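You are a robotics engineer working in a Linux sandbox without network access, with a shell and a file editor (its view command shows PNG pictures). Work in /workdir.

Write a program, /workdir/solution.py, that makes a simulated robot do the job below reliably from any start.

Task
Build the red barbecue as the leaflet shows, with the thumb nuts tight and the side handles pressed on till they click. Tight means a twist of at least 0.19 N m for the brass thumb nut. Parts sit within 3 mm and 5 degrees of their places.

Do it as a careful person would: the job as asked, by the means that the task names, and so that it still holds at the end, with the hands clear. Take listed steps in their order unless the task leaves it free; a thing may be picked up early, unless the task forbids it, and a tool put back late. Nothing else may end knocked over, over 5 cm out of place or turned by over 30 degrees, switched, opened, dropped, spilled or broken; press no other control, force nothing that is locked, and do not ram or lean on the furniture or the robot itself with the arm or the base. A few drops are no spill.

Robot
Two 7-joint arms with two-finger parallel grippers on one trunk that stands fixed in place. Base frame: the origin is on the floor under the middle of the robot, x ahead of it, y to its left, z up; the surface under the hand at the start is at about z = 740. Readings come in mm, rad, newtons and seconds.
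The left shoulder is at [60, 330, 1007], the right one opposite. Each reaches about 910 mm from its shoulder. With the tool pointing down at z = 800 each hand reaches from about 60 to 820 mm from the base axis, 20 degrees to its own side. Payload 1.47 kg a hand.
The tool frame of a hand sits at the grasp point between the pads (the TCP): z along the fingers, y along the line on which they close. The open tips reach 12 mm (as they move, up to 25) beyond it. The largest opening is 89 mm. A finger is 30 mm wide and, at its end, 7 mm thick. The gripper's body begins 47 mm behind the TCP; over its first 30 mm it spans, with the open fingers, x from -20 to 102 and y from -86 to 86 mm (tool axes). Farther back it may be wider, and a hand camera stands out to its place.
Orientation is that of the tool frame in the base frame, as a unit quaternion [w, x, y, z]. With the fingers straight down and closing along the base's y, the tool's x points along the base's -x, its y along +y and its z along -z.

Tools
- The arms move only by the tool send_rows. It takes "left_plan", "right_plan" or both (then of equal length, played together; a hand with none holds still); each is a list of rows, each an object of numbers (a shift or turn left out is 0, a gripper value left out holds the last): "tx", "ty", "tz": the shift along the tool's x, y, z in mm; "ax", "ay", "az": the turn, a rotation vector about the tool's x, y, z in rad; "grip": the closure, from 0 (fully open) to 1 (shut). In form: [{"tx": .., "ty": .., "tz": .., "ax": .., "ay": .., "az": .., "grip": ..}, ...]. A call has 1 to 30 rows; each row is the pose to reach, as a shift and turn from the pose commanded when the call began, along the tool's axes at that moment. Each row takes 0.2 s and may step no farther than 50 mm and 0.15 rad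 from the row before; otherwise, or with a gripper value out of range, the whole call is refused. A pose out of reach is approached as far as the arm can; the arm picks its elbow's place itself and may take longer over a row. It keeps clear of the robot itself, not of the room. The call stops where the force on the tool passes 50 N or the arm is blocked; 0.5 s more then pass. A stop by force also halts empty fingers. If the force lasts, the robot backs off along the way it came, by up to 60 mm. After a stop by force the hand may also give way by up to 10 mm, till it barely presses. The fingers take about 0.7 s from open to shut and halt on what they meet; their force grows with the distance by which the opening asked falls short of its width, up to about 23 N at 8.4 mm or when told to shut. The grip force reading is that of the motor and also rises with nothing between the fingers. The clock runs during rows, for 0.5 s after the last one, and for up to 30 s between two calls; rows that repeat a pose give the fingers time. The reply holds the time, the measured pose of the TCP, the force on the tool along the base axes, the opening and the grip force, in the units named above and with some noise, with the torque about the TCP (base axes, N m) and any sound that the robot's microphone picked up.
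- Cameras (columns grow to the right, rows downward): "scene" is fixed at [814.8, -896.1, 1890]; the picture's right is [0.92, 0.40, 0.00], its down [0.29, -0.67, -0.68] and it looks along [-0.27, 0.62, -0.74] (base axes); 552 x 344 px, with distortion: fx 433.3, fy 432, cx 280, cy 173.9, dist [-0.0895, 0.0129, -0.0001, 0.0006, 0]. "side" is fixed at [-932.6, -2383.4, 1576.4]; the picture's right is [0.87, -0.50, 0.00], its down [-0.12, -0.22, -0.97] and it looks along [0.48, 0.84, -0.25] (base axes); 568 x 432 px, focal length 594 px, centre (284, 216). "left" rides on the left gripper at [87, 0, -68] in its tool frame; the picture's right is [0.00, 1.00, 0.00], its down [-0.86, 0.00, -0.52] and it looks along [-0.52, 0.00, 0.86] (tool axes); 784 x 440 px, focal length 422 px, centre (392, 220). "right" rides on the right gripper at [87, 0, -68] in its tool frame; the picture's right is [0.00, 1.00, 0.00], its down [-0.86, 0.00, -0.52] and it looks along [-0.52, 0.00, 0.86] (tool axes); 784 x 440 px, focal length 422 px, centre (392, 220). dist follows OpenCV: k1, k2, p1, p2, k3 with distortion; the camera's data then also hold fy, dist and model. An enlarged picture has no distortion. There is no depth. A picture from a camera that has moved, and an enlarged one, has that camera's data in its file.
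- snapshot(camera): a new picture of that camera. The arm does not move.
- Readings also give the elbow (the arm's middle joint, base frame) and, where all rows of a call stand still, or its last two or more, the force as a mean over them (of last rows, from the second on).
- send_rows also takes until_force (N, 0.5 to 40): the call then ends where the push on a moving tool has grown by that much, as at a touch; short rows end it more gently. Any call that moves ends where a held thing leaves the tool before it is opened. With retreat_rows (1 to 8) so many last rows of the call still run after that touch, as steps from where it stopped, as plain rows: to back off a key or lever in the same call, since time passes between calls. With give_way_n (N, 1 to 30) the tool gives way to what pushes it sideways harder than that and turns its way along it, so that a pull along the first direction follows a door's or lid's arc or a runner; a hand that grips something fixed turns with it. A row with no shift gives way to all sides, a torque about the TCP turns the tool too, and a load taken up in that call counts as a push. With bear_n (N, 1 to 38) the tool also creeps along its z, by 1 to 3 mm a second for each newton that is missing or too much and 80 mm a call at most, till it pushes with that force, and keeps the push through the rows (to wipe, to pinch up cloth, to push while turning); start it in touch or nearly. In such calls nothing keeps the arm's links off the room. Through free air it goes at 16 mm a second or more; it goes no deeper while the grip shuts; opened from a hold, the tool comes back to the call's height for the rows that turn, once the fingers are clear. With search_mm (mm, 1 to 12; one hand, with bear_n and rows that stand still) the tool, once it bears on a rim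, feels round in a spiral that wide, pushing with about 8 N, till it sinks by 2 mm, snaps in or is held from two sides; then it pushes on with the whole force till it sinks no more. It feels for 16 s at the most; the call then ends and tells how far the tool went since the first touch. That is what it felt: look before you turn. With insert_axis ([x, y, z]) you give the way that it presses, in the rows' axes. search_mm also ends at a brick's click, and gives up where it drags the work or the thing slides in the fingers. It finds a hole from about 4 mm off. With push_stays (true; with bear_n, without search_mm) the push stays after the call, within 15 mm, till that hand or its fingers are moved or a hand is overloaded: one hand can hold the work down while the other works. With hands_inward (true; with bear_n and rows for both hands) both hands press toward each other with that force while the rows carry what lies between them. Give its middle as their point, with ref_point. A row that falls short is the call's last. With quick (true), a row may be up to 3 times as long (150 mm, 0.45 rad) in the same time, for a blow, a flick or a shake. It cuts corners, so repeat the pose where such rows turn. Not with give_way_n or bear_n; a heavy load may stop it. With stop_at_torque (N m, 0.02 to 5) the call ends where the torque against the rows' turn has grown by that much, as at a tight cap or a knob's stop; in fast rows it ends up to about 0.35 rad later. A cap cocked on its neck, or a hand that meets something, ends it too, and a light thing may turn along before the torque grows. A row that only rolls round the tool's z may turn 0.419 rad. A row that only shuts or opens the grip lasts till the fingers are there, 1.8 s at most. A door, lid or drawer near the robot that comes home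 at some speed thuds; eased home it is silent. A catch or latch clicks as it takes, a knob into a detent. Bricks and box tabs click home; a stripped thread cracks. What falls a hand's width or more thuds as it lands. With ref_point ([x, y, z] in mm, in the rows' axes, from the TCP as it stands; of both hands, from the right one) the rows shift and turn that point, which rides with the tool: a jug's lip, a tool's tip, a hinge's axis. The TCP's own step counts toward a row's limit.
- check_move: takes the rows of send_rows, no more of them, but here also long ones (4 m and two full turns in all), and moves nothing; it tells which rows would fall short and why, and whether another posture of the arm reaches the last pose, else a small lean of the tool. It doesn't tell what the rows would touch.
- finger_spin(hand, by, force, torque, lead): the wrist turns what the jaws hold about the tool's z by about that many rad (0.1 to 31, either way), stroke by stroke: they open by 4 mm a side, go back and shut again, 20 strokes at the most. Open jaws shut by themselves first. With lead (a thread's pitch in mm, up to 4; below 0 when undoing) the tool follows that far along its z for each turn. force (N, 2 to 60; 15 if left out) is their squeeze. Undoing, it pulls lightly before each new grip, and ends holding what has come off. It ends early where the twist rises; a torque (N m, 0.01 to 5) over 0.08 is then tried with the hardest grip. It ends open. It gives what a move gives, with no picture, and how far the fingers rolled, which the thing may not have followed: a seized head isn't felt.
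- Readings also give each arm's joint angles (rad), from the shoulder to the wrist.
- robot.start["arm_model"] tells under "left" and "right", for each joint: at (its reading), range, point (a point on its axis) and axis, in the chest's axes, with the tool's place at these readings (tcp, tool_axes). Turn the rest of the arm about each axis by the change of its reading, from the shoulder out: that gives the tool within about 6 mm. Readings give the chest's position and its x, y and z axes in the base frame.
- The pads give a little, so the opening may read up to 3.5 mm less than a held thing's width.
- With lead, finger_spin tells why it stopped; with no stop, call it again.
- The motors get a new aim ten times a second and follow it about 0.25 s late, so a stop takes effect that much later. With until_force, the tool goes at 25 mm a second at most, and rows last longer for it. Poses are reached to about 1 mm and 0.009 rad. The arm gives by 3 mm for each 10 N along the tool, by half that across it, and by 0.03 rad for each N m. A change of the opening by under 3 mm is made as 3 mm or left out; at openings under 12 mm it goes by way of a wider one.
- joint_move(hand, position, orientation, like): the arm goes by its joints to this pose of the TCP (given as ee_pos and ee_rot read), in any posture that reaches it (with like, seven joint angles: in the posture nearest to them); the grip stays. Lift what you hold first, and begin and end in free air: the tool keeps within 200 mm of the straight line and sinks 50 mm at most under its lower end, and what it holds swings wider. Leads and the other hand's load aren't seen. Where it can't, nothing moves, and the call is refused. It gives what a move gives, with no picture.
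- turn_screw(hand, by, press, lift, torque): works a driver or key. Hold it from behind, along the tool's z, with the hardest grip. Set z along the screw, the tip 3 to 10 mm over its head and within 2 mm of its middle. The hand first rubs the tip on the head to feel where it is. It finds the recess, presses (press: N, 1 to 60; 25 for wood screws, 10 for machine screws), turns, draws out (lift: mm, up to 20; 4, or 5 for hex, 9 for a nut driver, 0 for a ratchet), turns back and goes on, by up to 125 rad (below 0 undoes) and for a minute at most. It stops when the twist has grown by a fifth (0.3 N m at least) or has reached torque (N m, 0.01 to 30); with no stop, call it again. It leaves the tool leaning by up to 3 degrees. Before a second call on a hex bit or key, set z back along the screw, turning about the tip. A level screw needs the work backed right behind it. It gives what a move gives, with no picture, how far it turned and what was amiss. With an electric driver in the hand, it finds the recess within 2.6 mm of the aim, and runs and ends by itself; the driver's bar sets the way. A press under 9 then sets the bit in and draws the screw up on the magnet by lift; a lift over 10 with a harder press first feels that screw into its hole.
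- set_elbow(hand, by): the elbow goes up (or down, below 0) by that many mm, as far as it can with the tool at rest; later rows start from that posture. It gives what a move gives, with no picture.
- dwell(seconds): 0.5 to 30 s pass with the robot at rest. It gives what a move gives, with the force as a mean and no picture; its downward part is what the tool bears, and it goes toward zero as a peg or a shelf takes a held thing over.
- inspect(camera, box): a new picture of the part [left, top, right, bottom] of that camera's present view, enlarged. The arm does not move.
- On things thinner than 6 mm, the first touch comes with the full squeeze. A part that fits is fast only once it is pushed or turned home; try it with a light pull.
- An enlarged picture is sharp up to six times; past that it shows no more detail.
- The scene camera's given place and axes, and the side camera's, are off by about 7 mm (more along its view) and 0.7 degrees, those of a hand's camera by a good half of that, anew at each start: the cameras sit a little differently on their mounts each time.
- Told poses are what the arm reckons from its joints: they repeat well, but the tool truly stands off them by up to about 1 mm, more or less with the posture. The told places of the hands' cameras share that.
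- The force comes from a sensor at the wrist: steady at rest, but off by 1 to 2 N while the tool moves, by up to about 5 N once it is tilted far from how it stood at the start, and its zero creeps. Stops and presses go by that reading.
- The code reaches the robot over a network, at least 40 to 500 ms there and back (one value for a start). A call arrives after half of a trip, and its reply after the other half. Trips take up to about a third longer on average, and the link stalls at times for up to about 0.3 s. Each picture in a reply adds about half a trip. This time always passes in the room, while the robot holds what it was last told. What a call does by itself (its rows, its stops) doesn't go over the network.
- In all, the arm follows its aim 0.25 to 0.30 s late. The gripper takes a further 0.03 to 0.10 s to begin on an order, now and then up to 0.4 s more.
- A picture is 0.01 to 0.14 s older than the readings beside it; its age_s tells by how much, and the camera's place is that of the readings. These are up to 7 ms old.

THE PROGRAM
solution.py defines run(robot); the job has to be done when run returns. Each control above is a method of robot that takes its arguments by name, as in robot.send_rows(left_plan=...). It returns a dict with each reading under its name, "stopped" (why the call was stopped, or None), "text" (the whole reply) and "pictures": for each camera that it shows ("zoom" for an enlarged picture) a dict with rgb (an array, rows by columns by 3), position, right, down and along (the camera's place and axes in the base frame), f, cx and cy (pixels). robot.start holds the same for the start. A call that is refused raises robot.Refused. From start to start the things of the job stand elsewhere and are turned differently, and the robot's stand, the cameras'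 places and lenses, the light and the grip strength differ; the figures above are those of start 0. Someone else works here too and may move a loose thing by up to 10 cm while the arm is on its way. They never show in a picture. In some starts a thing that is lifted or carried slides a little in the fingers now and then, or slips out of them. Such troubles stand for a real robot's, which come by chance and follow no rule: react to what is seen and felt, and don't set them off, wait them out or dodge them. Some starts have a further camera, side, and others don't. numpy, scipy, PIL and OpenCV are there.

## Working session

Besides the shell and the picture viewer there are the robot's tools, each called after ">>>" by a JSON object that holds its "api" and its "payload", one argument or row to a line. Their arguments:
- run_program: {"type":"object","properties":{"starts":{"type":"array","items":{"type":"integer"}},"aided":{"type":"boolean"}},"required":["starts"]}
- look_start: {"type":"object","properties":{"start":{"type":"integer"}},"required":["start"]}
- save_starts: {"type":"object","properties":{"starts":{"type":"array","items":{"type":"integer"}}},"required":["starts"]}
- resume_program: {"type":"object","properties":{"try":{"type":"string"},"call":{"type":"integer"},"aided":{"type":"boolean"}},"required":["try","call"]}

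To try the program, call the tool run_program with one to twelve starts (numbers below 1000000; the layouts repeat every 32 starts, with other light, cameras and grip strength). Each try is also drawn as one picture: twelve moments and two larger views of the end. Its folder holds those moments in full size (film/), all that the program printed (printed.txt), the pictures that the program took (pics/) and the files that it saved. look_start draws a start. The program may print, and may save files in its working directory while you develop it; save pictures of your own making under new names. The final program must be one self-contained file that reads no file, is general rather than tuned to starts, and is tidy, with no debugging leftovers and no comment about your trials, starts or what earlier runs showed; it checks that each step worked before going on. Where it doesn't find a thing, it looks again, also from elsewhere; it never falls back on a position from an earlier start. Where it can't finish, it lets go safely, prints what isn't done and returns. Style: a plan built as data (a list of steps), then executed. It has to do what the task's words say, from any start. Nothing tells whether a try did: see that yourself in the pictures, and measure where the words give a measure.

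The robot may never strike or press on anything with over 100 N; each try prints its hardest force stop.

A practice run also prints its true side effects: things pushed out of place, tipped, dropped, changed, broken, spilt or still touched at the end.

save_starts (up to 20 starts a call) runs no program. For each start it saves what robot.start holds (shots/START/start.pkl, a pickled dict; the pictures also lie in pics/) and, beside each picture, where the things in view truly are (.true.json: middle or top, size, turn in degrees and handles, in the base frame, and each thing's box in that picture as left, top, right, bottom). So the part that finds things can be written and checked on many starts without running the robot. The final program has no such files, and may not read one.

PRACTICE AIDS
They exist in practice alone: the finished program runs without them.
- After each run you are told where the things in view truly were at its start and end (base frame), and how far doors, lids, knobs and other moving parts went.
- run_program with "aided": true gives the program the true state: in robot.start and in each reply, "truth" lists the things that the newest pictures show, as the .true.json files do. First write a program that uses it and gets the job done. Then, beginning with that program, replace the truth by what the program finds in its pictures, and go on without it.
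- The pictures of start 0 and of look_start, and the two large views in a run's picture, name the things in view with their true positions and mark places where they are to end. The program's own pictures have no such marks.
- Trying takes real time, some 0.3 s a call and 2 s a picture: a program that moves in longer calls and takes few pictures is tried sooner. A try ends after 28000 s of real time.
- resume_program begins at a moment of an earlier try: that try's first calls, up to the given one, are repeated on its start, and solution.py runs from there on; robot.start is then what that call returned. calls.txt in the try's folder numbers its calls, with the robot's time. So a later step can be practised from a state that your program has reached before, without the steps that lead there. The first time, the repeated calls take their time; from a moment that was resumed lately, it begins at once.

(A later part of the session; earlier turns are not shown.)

```bash
cd /workdir; ls; wc -l src/*; cat tmp/log.sh
```

```text
__pycache__
build.sh
dev
pics
runs
shots
solution.py
src
start0
tmp
   228 src/10_geometry.py
   115 src/15_models.py
   265 src/20_vision.py
   175 src/25_finding.py
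    88 src/30_kinematics.py
   111 src/40_arms.py
   156 src/50_bench.py
   182 src/60_survey.py
   225 src/70_planner.py
   324 src/80_fitter.py
   131 src/85_plan.py
  2000 total
#!/bin/bash
# log.sh RUN [width] : the short form of a dev log
cd /workdir; for d in runs/$1*; do echo "## $d"
grep -v "travel\|loc firebox" $d/dev.txt | sed 's/stopped: stopped in row/row/; s/the force on the tool changed by as much as was asked/touch/; s/np.float64//g; s/array//g; s/  */ /g; s/\[ /[/g' | cut -c1-${2:-230}; cat $d/printed.txt; done
```

```bash
cd /workdir; cat src/85_plan.py; cat dev/x_run.py; cat dev/hooks.py; cat build.sh
```

```text
# ---------------------------------------------------------------------------------------------
# The plan
# ---------------------------------------------------------------------------------------------

@dataclass(eq=False)
class Step:
    """A part, its seat in the firebox's frame, and how it is fastened there."""
    name: str
    kind: Kind
    seat: np.ndarray
    fastening: str = None


def row(kind, names, x, ys, z, yaw=0.0, fastening=None):
    return [Step(f"{name} {kind.name}".strip(), kind, flat(x, y, z, yaw), fastening) for name, y in zip(names, ys)]


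THREE = ("left", "middle", "right")
PLAN = [
    *row(BURNER, THREE, STUD_X, BAYS, BURNER_SEAT),
    *row(NUT, THREE, STUD_X, BAYS, BURNER_SEAT + TAB, fastening="screw"),
    *row(CHANNEL, HANDS, 12, (59, -59), 58.8, np.pi / 2),
    *row(TENT, THREE, 0, BAYS, 81),
    *row(GRATE, THREE[::-1], 0, BAYS[::-1], 104.8),
    *row(HANDLE, HANDS, 0, (209, -209), 79, fastening="click"),
    *row(CUP, [""], -102, [-212], 47),
    *row(POST, HANDS, 112, (192, -192), 75),
    *row(RACK, [""], 112, [0], 183, np.pi / 2),
]
STANDOFF = {None: 0.0, "screw": 8.0, "click": 11.0}     # how high over its seat a part rests before it is fastened


class Builder(Fastener):
    """Carries out the plan."""

    def choose_way(self, step, later):
        """The next way for a part of the step, and whether that leads to the step's seat."""
        goal = self.firebox.pose @ step.seat
        halts = [self.firebox.pose @ other.seat for other in later if other.kind is step.kind and not other.fastening]
        turners = self.turners(goal) if step.fastening == "screw" else ()
        parts = sorted((part for part in self.parts if part.kind is step.kind and not part.step),
                       key=lambda part: -part.middle()[1] * step.seat[1, 3])
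        if not parts:
            raise Trouble(f"no {step.kind.name} is to be seen")
        self.way, direct = self.next_way(parts, goal, turners, halts)
        if step.kind is NUT:
            self.inspect_nut(self.way.part)
            self.way, direct = self.next_way([self.way.part], goal, turners, halts)
        return self.way, direct

    def mount(self, step, later):
        """Moves a part to the step's seat and fastens it, or else to where that is easier."""
        way, direct = self.choose_way(step, later)
        hand, part, seat = way.hand, way.part, inverse(self.firebox.pose) @ way.end
        if way.dragged:
            self.drag(way)
            return
        if seat[2, 3] < 30:
            self.take(way)
            self.put_down(hand, way.end)
            return
        self.post_lookout(way)
        self.take(way)
        self.heard = ""
        self.seat(hand, seat, STANDOFF[step.fastening])
        if step.fastening == "screw":
            self.start_thread(hand)
        if step.fastening == "click":
            self.click(hand, part, (16.0, 26.0))
        self.let_go(hand)
        part.step = step if direct else None
        if step.fastening == "screw":
            self.screw(hand, part)
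        self.rise_from(hand, part)
        if part.fastened or not step.fastening:
            self.check_seated(hand, part, seat)

    def fasten(self, step, part):
        """Fastens a part that was left loose in its seat."""
        if step.fastening == "click":
            hand = self.press(part)
        else:
            part.step = None
            self.inspect_nut(part)
            if misfit(part, self.firebox.pose @ step.seat, STANDOFF["screw"]) > TOLERANCE:
                return
            part.step, hand = step, self.reach_round(part)
            self.screw(hand, part)
            self.rise_from(hand, part)
        self.check_seated(hand, part, step.seat)

    def check_seated(self, hand, part, seat):
        """Leaves the part with its step only if the pictures show it in its seat."""
        step, part.step = part.step, None
        part.pose = nearest_alike(part, self.firebox.pose @ seat)
        self.measure(hand, part, SEATED, part.pose @ pose((part.model.low + part.model.high) / 2))
        if misfit(part, self.firebox.pose @ seat) < TOLERANCE:
            part.step = step

    def done(self, step):
        return any(part.step is step and (part.fastened or not step.fastening) for part in self.parts)

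    def advance(self, step, later):
        self.lookout = None
        part = next((part for part in self.parts if part.step is step), None)
        if part:
            self.fasten(step, part)
        else:
            self.mount(step, later)

    def free_hands(self):
        """Puts down what the hands hold, and lifts them clear."""
        for hand, (part, _) in list(self.held.items()):
            self.load(hand)
            if self.grips(hand, part.kind):
                self.move(hand, raised(self.aim[hand], part.kind.lead + 5), step=4.0, until_force=18)
                places = (self.stance(hand, part, spot, self.way.hold)[1] for spot in self.free_spots(part))
                self.put_down(hand, next((place for place in places if place is not None), self.way.start))
            else:
                del self.held[hand]
                self.parts.remove(part)
        for hand in HANDS:
            if self.aim[hand][2, 3] < TABLE_Z + 150:
                self.grip(hand, self.opening(hand) + PLAY)
                self.move(hand, raised(self.aim[hand], 60), step=5.0, until_force=18)

    def recover(self):
        self.free_hands()
        self.look_again((self.way.part if self.way else self.firebox).middle())

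def run(robot):
    b = Builder(robot); steps = list(eval(open('/workdir/tmp/last.txt').read()))
    try:
        S = resumed(b)
        if S is None: b.survey()
        _QUIET[0] = False
        exec(open('/workdir/tmp/pre.txt').read(), {**globals(), 'b': b})
        if S and S.get('note', '').startswith('TROUBLE'): b.recover()
        b.way = None if S is None else b.way
        for k in steps:
            for leg in range(5):
                if b.done(PLAN[k]): break
                checkpoint(b, f'STEP {k} {PLAN[k].name}')
                try: b.advance(PLAN[k], PLAN[k + 1:])
                except Trouble as e:
                    checkpoint(b, f'TROUBLE {e}')
                    try: b.recover()
                    except Trouble as e: say('TROUBLE IN RECOVERY', e)
            if not b.done(PLAN[k]): say('NOT DONE', k)
            if len(b.held) or (not b.done(PLAN[k]) and PLAN[k].kind is BURNER): break
        checkpoint(b, 'END'); b.go_home()
    except Exception:
        say(traceback.format_exc()); save_state(b)


# ---- development hooks (never part of the final program) ----
import pickle, time, os, json, traceback
np.set_printoptions(suppress=True, linewidth=200, precision=2)
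_LOG = open('dev.txt', 'w'); _T0 = time.time(); _N = [0]; _VIEWS = []; _FITS = []; _QUIET = [True]; _TRACE = []
def say(*a): print(f'[{_N[0]}]', *a, file=_LOG, flush=True)
def tw(M): return twist_of(M) * [1, 1, 1, 1e3, 1e3, 1e3]
_call = Arms.call
def _logged_call(self, control, **k):
    try: r = _call(self, control, **k)
    except Trouble as e: say('REFUSED', e); raise
    _N[0] += 1
    _TRACE.append((_N[0], control, {a: b for a, b in k.items() if not a.endswith('_plan')}, {a: b for a, b in r.items() if a != 'pictures'}))
    extra = ' / '.join(l for l in r['text'].split('\n') if not l.startswith(('left_', 'right_', 'chest', 'time', 'left joints', 'right joints', 'stopped in row')))[:400]
    stop = str(r.get('stopped')).split('; the commanded')[0]
    if (r.get('stopped') and 'changed by as much' not in stop) or control not in ('send_rows', 'snapshot', 'inspect', 'joint_move') or 'bear_n' in k or any(w in r['text'] for w in ('reach', 'sound', 'heard', 'click', 'thud')):
        say(control, 'stopped:', stop, '|', extra, *[('T', r[h + '_ft_torque'], self.force(h), self.opening(h)) for h in HANDS if 'stop_at_torque' in k and h + '_plan' in k], *[(h, self.force(h).round(1), self.tool(h)[2, 3]) for h in HANDS if 'bear_n' in k and h + '_plan' in k])
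    return r
Arms.call = _logged_call
_snap = Bench.snap
def _logged_snap(self, hand, zoom_on=None):
    v = _snap(self, hand, zoom_on); v.n = _N[0]; v.zoom = zoom_on is not None
    _VIEWS.append(dict(n=v.n, hand=hand, zoom=v.zoom, opening=self.opening(hand), tool=self.tool(hand), other=(self.tool(OTHER[hand]), self.opening(OTHER[hand])), told=v.told, focal=v.focal, centre=v.centre)); return v
Bench.snap = _logged_snap
_travel = Bench.travel
def _logged_travel(self, hand, goal):
    _travel(self, hand, goal)
    _QUIET[0] or say('travel', hand, goal[:3, 3].round(), 'err', np.round(apart(goal, self.tool(hand)), 3), 'q', self.joints(hand).round(1))
Bench.travel = _logged_travel
def part_list(b): return [(p.kind.name, p.pose, PLAN.index(p.step) if p.step and (p.fastened or not p.step.fastening) else None) for p in b.parts]
def save_state(b, **more):
    pickle.dump(dict(views=_VIEWS, fits=_FITS, trace=_TRACE, mounts=b.mounts, firebox=b.firebox and b.firebox.pose, table=b.table and b.table.pose, leaflet=b.leaflet and b.leaflet.pose, board=b.board and b.board.pose, parts=part_list(b), **more), open('state.pkl', 'wb'))
def start_number(): return int(os.getcwd().split('start')[-1])
KBN = {k.name: k for k in KINDS}
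def restore(b, S):
    b.mounts = S['mounts']; b.firebox = Thing(FIREBOX, S['firebox']); b.table = Thing(TABLE, S['table']); b.leaflet = Thing(LEAFLET, S['leaflet']); b.board = S['board'] is not None and Thing(BOARD, S['board']) or None
    def step_of(n, T, m):
        if m is True: return min((s for s in PLAN if s.kind.name == n), key=lambda s: apart(b.firebox.pose @ s.seat, T)[0])
        return None if m is None or m is False else PLAN[m]
    b.parts = [Part(KBN[n].model, T, KBN[n], step_of(n, T, m), step_of(n, T, m) is not None) for n, T, m in S['parts']]; b.aim = S['aim']
    b.held = {h: (b.parts[i], T) for h, (i, T) in S.get('held', {}).items()}
    if S.get('way') is not None: b.way = Way(0, b.parts[S['way'][0]], *S['way'][1:])
_CK = {}
def checkpoint(b, note):
    _CK[_N[0]] = dict(n=_N[0], note=note, time=b.state['time'], aim=dict(b.aim), mounts=b.mounts, firebox=b.firebox.pose, table=b.table.pose, leaflet=b.leaflet.pose, board=b.board and b.board.pose, parts=part_list(b),
                      held={h: (b.parts.index(p), T) for h, (p, T) in b.held.items()}, way=(b.parts.index(b.way.part), b.way.hand, b.way.hold, b.way.start, b.way.end) if b.way and b.way.part in b.parts else None)
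    pickle.dump(_CK, open('ck.pkl', 'wb')); say('===', note, 't %.0f cpu %.0f real %.0f' % (b.state['time'], time.process_time(), time.time() - _T0)); save_state(b)
def resumed(b):
    """the checkpoint named in tmp/resume.txt (run folder, key), if this is a resumed try"""
    if b.state['time'] < 1: return None
    run, k = open('/workdir/tmp/resume.txt').read().split(); S = pickle.load(open(f'/workdir/runs/{run}/ck.pkl', 'rb'))[int(k)]
    restore(b, S); _N[0] = S['n']; say('resumed', run, k, S['time'], b.state['time']); return S
def wrap_method(cls, name, after):
    old = getattr(cls, name)
    def new(self, *a, **k):
        r = old(self, *a, **k); after(self, r, *a, **k); return r
    setattr(cls, name, new)
def F(b, hand): return 'F', b.force(hand).round(1), 'w', b.opening(hand)
def name_of(thing): return getattr(getattr(thing, 'kind', None), 'name', 'firebox' if thing.model is FIREBOX else '-')
_locate = locate
def locate(thing, views, blockers, spread, bounds, frame):
    r = _locate(thing, views, blockers, spread, bounds, frame)
    say('   loc', name_of(thing), [v.n for v in views], '%.2f/%.2f' % (r.match, r.weakest), 'moved', tw(inverse(frame) @ r.pose @ inverse(thing.pose) @ frame).round(1))
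    _FITS.append(dict(ns=[v.n for v in views], cams=[v.camera for v in views], kind=[k.name for k in KINDS if k.model is thing.model], before=[v.before and v.before.n for v in views], start=thing.pose, pose=r.pose, frame=frame, doubt=(spread, bounds),
                      blockers=[(name_of(t), t.pose) for t in blockers if name_of(t) != '-']))
    return r
_fit_nut = fit_nut
def fit_nut(*a):
    r = _fit_nut(*a); say('   fit_nut %.2f/%.2f' % (r.match, r.weakest), r.pose[:3, 3].round(1), 'tilt %.2f' % tilt_of(r.pose)); return r
_misfit = misfit
def misfit(part, seat, standoff=0.0):
    r = _misfit(part, seat, standoff); say('   misfit %.1f' % r, tw(inverse(nearest_alike(part, seat)) @ part.pose).round(1)); return r
wrap_method(Planner, 'next_way', lambda b, r, *a: say('WAY', r[0].hand, 'cost %.2f' % r[0].cost, 'lean %.2f' % np.arcsin((r[0].start @ r[0].hold)[2, 0]), 'from', r[0].start[:3, 3].round(), 'to', r[0].end[:3, 3].round(), 'direct' if r[1] else 'DRAG' if r[0].dragged else 'HALT'))
wrap_method(Handler, 'take', lambda b, r, way: say('took', *F(b, way.hand)))
wrap_method(Fastener, 'screw', lambda b, r, hand, *a: say('screwed', *F(b, hand), 't', b.state['time']))
wrap_method(Fastener, 'start_thread', lambda b, r, hand, *a: say('thread', r, *F(b, hand), b.tool(hand)[2, 3]))
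wrap_method(Surveyor, 'find_parts', lambda b, r, *a: say('missing', [(k.name, b.missing(k)) for k in KINDS if b.missing(k)]))
_review = Surveyor.review
def review(b, views):
    before = list(b.parts); _review(b, views); say('review lost', [(p.kind.name, p.middle().round()) for p in before if p not in b.parts])
Surveyor.review = review
#!/bin/bash
# build.sh            -> clean solution.py
# build.sh dev/x.py   -> solution.py with hooks and an experiment's own run()
cd /workdir
cat src/*.py > solution.py
if [ -n "$1" ]; then cat dev/hooks.py "$@" >> solution.py; fi
python3 -m py_compile solution.py
```

```bash
cd /workdir; cat src/80_fitter.py
```

```text
# ---------------------------------------------------------------------------------------------
# Taking and setting parts
# ---------------------------------------------------------------------------------------------

# How far a thing is likely to be off along and about the axes of a frame, and how far at the most.
LYING = (3, 3, 0.7, 0.003, 0.003, 0.03), (10, 10, 0, 0, 0, 0.08)
IN_HAND = (2, 1, 2, 0.006, 0.05, 0.01), (20, 0, 12, 0, 0.25, 0)
SETTLED = (0.5, 0.5, 0.7, 0.003, 0.03, 0.003), (4, 0, 8, 0, 0.15, 0)
SEATED = (0.4, 0.4, 0.3, 0.002, 0.002, 0.003), (2, 2, 8, 0.1, 0.1, 0)
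STANDING = (1.5, 1.5, 0, 0, 0, 0.005), (10, 10, 0, 0, 0, 0.03)
TOLERANCE = 2.8


def misfit(part, seat, standoff=0.0):
    """How far the part is from its seat, or from the stretch of this length above it; a turn counts too."""
    seat = nearest_alike(part, seat)
    ends = np.array([part.model.low, part.model.high]) * (part.kind.turns > 0, 0, 0)
    shifts = carry(part.pose, ends) - carry(seat, ends)
    shifts[:, 2] = (shifts[:, 2] - shifts[:, 2].clip(0, standoff)) * min(1, 12 / part.kind.lead)
    return max(np.linalg.norm(shifts, axis=1).max(), 35 * apart(part.pose, seat)[1])


def hover_height(part, place):
    """How high over its seat a part is clear of the firebox."""
    return max(TABLE_Z + FIREBOX.high[2] + 20 - place[2, 3], part.kind.lead + 20)


class Handler(Planner):
    """Moves parts."""

    def __init__(self, robot):
        super().__init__(robot)
        self.way = None         # the latest way that was begun
        self.lookout = None     # the watching hand's pose, what it has to see, and its view before the part came

    def load(self, hand):
        """The part in the hand, with its pose brought up to date."""
        part, in_hand = self.held[hand]
        part.pose = self.tool(hand) @ in_hand
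        return part

    def tool_for(self, hand, place, height=0.0):
        """The tool pose that has the part in the hand so high over this place."""
        return raised(place, height) @ inverse(self.held[hand][1])

    def go(self, hand, *waypoints, **options):
        stop = self.move(hand, *waypoints, **options)
        if stop:
            raise Trouble(f"the {hand} hand was stopped: {stop}")

    def over(self, part, tool, height):
        """The tool pose, raised until the fingertips are so high over the part."""
        tips = carry(tool, gripper_model(round(part.kind.width), False).corners)
        return raised(tool, part.probes()[:, 2].max() - tips[:, 2].min() + height)

    def hover(self, hand, part, hold):
        """Goes to above a hold on a resting part, and looks where exactly the part is."""
        self.travel(hand, self.over(part, part.pose @ hold, 30 + 0.5 * max(part.radius() - 60, 0)))
        seen = locate(part, [self.snap(hand)], self.things(part), *LYING, pose(part.middle()))
        if not seen.convinces():
            raise Trouble(f"the {part.kind.name} isn't where it was")
        part.pose = seen.pose

    def take(self, way):
        hand, part, kind = way.hand, way.part, way.part.kind
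        part.pose = way.start
        self.hover(hand, part, way.hold)
        tool = part.pose @ way.hold
        self.misses.append(tool)
        self.grip(hand, kind.width + PLAY + np.clip(self.gap(part, tool, kind.width + PLAY), 0, 4))
        self.go(hand, self.over(part, tool, 10))
        if self.move(hand, tool, step=4.0, until_force=6):
            if apart(self.tool(hand), tool)[0] > 3:
                raise Trouble(f"the fingers met something on their way round the {kind.name}")
            self.go(hand, raised(self.aim[hand], 1.5))
        self.grip(hand, 0)
        if not self.grips(hand, kind):
            raise Trouble(f"the fingers didn't close on the {kind.name}")
        self.held[hand] = (part, inverse(self.aim[hand]) @ part.pose)
        self.go(hand, raised(self.aim[hand], max(20, kind.lead + 5)), step=5.0, until_force=18)
        self.misses.pop()

    def grips(self, hand, kind):
        return -4.5 < self.opening(hand) - kind.width < 2

    def let_go(self, hand):
        part = self.load(hand)
        self.grip(hand, part.kind.width + PLAY)
        del self.held[hand]

    def rise_from(self, hand, part):
        self.go(hand, self.over(part, self.aim[hand], 30), step=10.0)

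    def touch_top(self, hand, part, press):
        """Sets the shut fingertips on a part's top."""
        self.grip(hand, 0)
        self.hover(hand, part, press @ flat(0, 0, -40))
        tool = part.pose @ press
        self.misses.append(tool)
        self.go(hand, tool @ flat(0, 0, -40), tool @ flat(0, 0, -8), step=5.0, until_force=8)
        if not self.move(hand, tool @ flat(0, 0, 6), step=1.2, until_force=4):
            raise Trouble(f"the fingertips didn't meet the {part.kind.name}")

    def leave_top(self, hand):
        clear = raised(self.aim[hand], 14)
        self.go(hand, clear, clear @ flat(0, 0, -30), step=10.0)

    def drag(self, way):
        """Slides a part over the table."""
        self.touch_top(way.hand, way.part, way.hold)
        pressing, slide = raised(self.aim[way.hand], -3.5), way.end @ inverse(way.start)
        self.go(way.hand, pressing, slide @ pressing, step=6.0)
        self.leave_top(way.hand)
        way.part.pose = slide @ way.part.pose

    def put_down(self, hand, place):
        """Sets the part in the hand on the table."""
        part = self.held[hand][0]
        self.travel(hand, self.tool_for(hand, place, 30))
        if not self.move(hand, self.tool_for(hand, place, -40), step=2.5, until_force=4):
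            raise Trouble(f"the {part.kind.name} didn't come to rest on the table")
        self.let_go(hand)
        self.rise_from(hand, part)
        part.pose = on_table(part, part.pose)

    def post_lookout(self, way):
        """Takes the other hand to where its camera will tell most about the part at the end of the way."""
        hand, other, tool = way.hand, OTHER[way.hand], way.end @ way.hold
        part, blockers = way.part.at(way.end), self.things(way.part)
        gripper = Thing(gripper_model(round(way.part.kind.width), True), tool)
        frame, hover = pose(part.middle()), hover_height(way.part, way.end)
        lever = np.array([1, 1, 1, part.radius(), part.radius(), part.radius() * (way.part.kind.turns > 0) + 1e-3])

        def knowledge(sight):
            points, tangents = visible_edges(part, sight, blockers, 60)
            motion = sight.motion(points, tangents, frame)[2] / sight.scale(points) / lever if len(points) else np.zeros((1, 6))
            return motion.T @ motion

        fingers = Thing(gripper_model(round(way.part.kind.width), False), tool)
        known = knowledge(Sight(tool @ CAMERA_IN_TOOL, [fingers])) + 0.1 * np.eye(6)

        def fault(sight):
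            seen = knowledge(Sight(sight.camera, [sight.grippers[0], gripper]))
            doubt = np.sqrt(np.diag(np.linalg.inv(known + seen))[:6 if way.part.kind.turns else 5].sum())
            return 3 * doubt + np.linalg.norm(sight.camera[:3, 3] - frame[:3, 3]) / 500

        stance, _ = self.viewpoint(other, part.middle() + UP * hover / 3, (300 + part.radius() / 2, 480), fault,
                                   other_poses=[tool, raised(tool, hover), raised(tool, hover + 50)])
        self.lookout = None
        if stance is not None:
            self.travel(other, stance)
            zone = surroundings(np.vstack([part.probes(), part.probes() + UP * hover]), 40)
            self.lookout = (stance, zone, self.snap(other, zone))

    def measure(self, hand, part, doubt, frame):
        """Finds a part at the firebox, near this hand, in the pictures of both hands."""
        views = [self.snap(hand)]
        if self.lookout and self.follow(OTHER[hand], self.lookout[0]):
            views.append(self.snap(OTHER[hand], self.lookout[1]))
        blockers = self.things(self.firebox)
        firebox = locate(self.firebox, views, blockers, *STANDING, self.firebox.pose)
        if firebox.match < 0.25:
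            raise Trouble("the firebox isn't where it was")
        self.shift_firebox(firebox.pose)
        for view in views:
            seen = fit(self.firebox, [view], blockers, (1, 1, 1, 0.003, 0.003, 0.003), (1.5, 0.8, 0.4), view.camera)
            if seen.match > 0.3:
                view.camera = self.firebox.pose @ inverse(seen.pose) @ view.camera
        for view in views[1:]:
            view.before = self.lookout[2]
        seen = locate(part, views, self.things(part), *doubt, frame)
        if not seen.convinces():
            raise Trouble(f"the {part.kind.name} isn't where it should be")
        part.pose = seen.pose

    def measure_load(self, hand, doubt):
        part = self.load(hand)
        if not self.grips(hand, part.kind):
            raise Trouble(f"the {part.kind.name} isn't in the fingers any more")
        self.measure(hand, part, doubt, self.tool(hand) @ flat(0, 0, 15))
        self.held[hand] = (part, inverse(self.tool(hand)) @ part.pose)

    def height_over(self, hand, place):
        return (self.load(hand).middle() - self.load(hand).at(place).middle())[2]

    def push(self, hand, force, rows, **options):
        """Bears straight down with this force."""
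        self.send(hand, [self.aim[hand]] * rows, bear_n=force, insert_axis=(-self.aim[hand][2, :3]).tolist(), **options)

    def seat(self, hand, seat, standoff):
        """Lines the part in the hand up by sight, and lowers it to no more than the standoff over a seat in the firebox."""
        part, place = self.load(hand), self.firebox.pose @ seat
        self.travel(hand, self.tool_for(hand, place, hover_height(part, place)))
        self.measure_load(hand, IN_HAND)
        self.misses.append(self.tool_for(hand, place))
        for attempt in range(4):
            place = nearest_alike(part, self.firebox.pose @ seat)
            if self.gap(part, self.tool_for(hand, place), part.kind.width) < -1.5:
                break
            entry = part.kind.lead + 4
            self.go(hand, self.tool_for(hand, place, max(self.height_over(hand, place), entry)), step=10.0)
            if not self.move(hand, self.tool_for(hand, place, entry), step=5.0, until_force=8):
                self.move(hand, self.tool_for(hand, place, -8), step=1.2, until_force=7)
            if attempt and standoff + 1.5 < self.height_over(hand, place) < entry:
                self.push(hand, 9.0, 2, search_mm=3)
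            self.measure_load(hand, SETTLED)
            if misfit(part, self.firebox.pose @ seat, standoff) < TOLERANCE:
                self.misses.pop()
                return
            self.go(hand, raised(self.aim[hand], max(entry - self.height_over(hand, place), 5)), step=4.0, until_force=18)
        raise Trouble(f"the {part.kind.name} doesn't go into its seat")


# ---------------------------------------------------------------------------------------------
# Fastening parts
# ---------------------------------------------------------------------------------------------

NUT_TORQUE = 0.2
NUT_OPENING = 29.0


@dataclass
class Stroke:
    """A turn of the nut that keeps the fingers clear of the tent brackets and the burner."""
    angle: float        # to either side
    rows: int
    offset: float       # of the fingers' middle from the stud, towards the knobs
    height: float       # of the fingertips over the table

    def poses(self, axis, heading, lean):
        """The tool poses of the stroke about this axis on the table."""
        tips = (-self.offset, 0, self.height + 15 * np.sin(lean))
        tool = pointing_down(tips, heading, lean * np.cos(heading)) @ flat(0, 0, -fingertip(NUT.width))
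        return [axis @ flat(0, 0, 0, angle) @ tool for angle in np.linspace(self.angle, -self.angle, self.rows + 1)]


RUNNING, TESTING, TIGHTENING = Stroke(0.42, 6, 8.5, 69.5), Stroke(0.3, 12, 6.0, 67.0), Stroke(0.3, 5, 6.0, 67.0)


def least_lean(hand, axis):
    """How far the hand has to lean to reach a nut on this axis."""
    for lean in np.arange(7) * 0.05:
        if all(best_posture(hand, tool)[1] < 0.8 for tool in RUNNING.poses(axis, 0.0, lean)[::3]):
            return lean
    return np.inf


class Fastener(Handler):
    """Turns the nuts and presses the handles."""

    def stud_under(self, place):
        return flat(*place[:2, 3], TABLE_Z, yaw_of(self.firebox.pose))

    def turners(self, place):
        """The hands that can best turn a nut at this place."""
        leans = {hand: least_lean(hand, self.stud_under(place)) for hand in HANDS}
        return tuple(hand for hand in HANDS if leans[hand] <= min(leans.values()))

    def start_thread(self, hand):
        """Turns the nut in the hand into its thread, and tries it with a light pull."""
        axis = self.stud_under(self.load(hand).pose)
        pressing = raised(self.aim[hand], -1.2)

        def turned(angle):
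            return axis @ flat(0, 0, 0, angle) @ inverse(axis) @ pressing

        self.go(hand, turned(0.2), turned(-0.2), turn=0.1)
        holds = self.move(hand, raised(turned(-0.2), 4), step=0.6, until_force=3)
        return holds

    def stroke_poses(self, hand, axis, stroke):
        return stroke.poses(axis, 0.0 if self.aim[hand][:3, 0] @ axis[:3, 0] > 0 else np.pi, least_lean(hand, axis))

    def strokes(self, hand, axis, stroke, count, **options):
        """Turns the nut on this axis with so many strokes; tells whether its twist stopped them."""
        forth = self.stroke_poses(hand, axis, stroke)
        if not np.allclose(self.aim[hand], forth[0]):
            self.go(hand, forth[0], step=4.0)
        stop = self.send(hand, (forth + forth[::-1]) * count, np.repeat([0, NUT_OPENING] * count, len(forth)), **options)
        if stop:
            self.grip(hand, NUT_OPENING)
        if stop and "torque" not in stop:
            raise Trouble(f"turning the nut was stopped: {stop}")
        return bool(stop)

    def screw(self, hand, part):
        """Runs the nut between the open fingers down its stud and tightens it."""
        axis = self.stud_under(part.pose)
        running = TIGHTENING if least_lean(hand, axis) else RUNNING
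        for _ in range(int(13 / running.angle)):
            if (self.strokes(hand, axis, running, 2, stop_at_torque=NUT_TORQUE)
                    and self.strokes(hand, axis, TESTING, 1, stop_at_torque=NUT_TORQUE)):
                self.strokes(hand, axis, TIGHTENING, 2)
                self.go(hand, self.stroke_poses(hand, axis, TESTING)[TESTING.rows // 2])
                part.fastened = True
                return
        raise Trouble("the nut doesn't come tight")

    def reach_round(self, part):
        """Puts the open fingers of a hand round a nut on its stud; tells which hand."""
        axis, hand = self.stud_under(part.pose), self.turners(part.pose)[0]
        tool = TESTING.poses(axis, 0.0, least_lean(hand, axis))[TESTING.rows // 2]
        self.travel(hand, self.over(part, tool, 30))
        self.grip(hand, NUT_OPENING)
        self.go(hand, tool, step=4.0, until_force=6)
        return hand

    def click(self, hand, part, forces):
        """Pushes the part down with these forces in turn until it clicks."""
        for force in forces:
            if not part.fastened:
                self.push(hand, force, 6)
                part.fastened = "snap" in self.heard or "click" in self.heard

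    def press(self, part):
        """Presses a part home that rests on its pegs."""
        _, hand, press = min(((cost + self.effort(hand, part, part.pose @ press, 0, MOST_COST), hand, press)
                              for cost, press in presses_of(part.kind) for hand in HANDS), key=lambda choice: choice[0])
        self.touch_top(hand, part, press)
        self.click(hand, part, (20.0, 34.0))
        self.leave_top(hand)
        return hand
```

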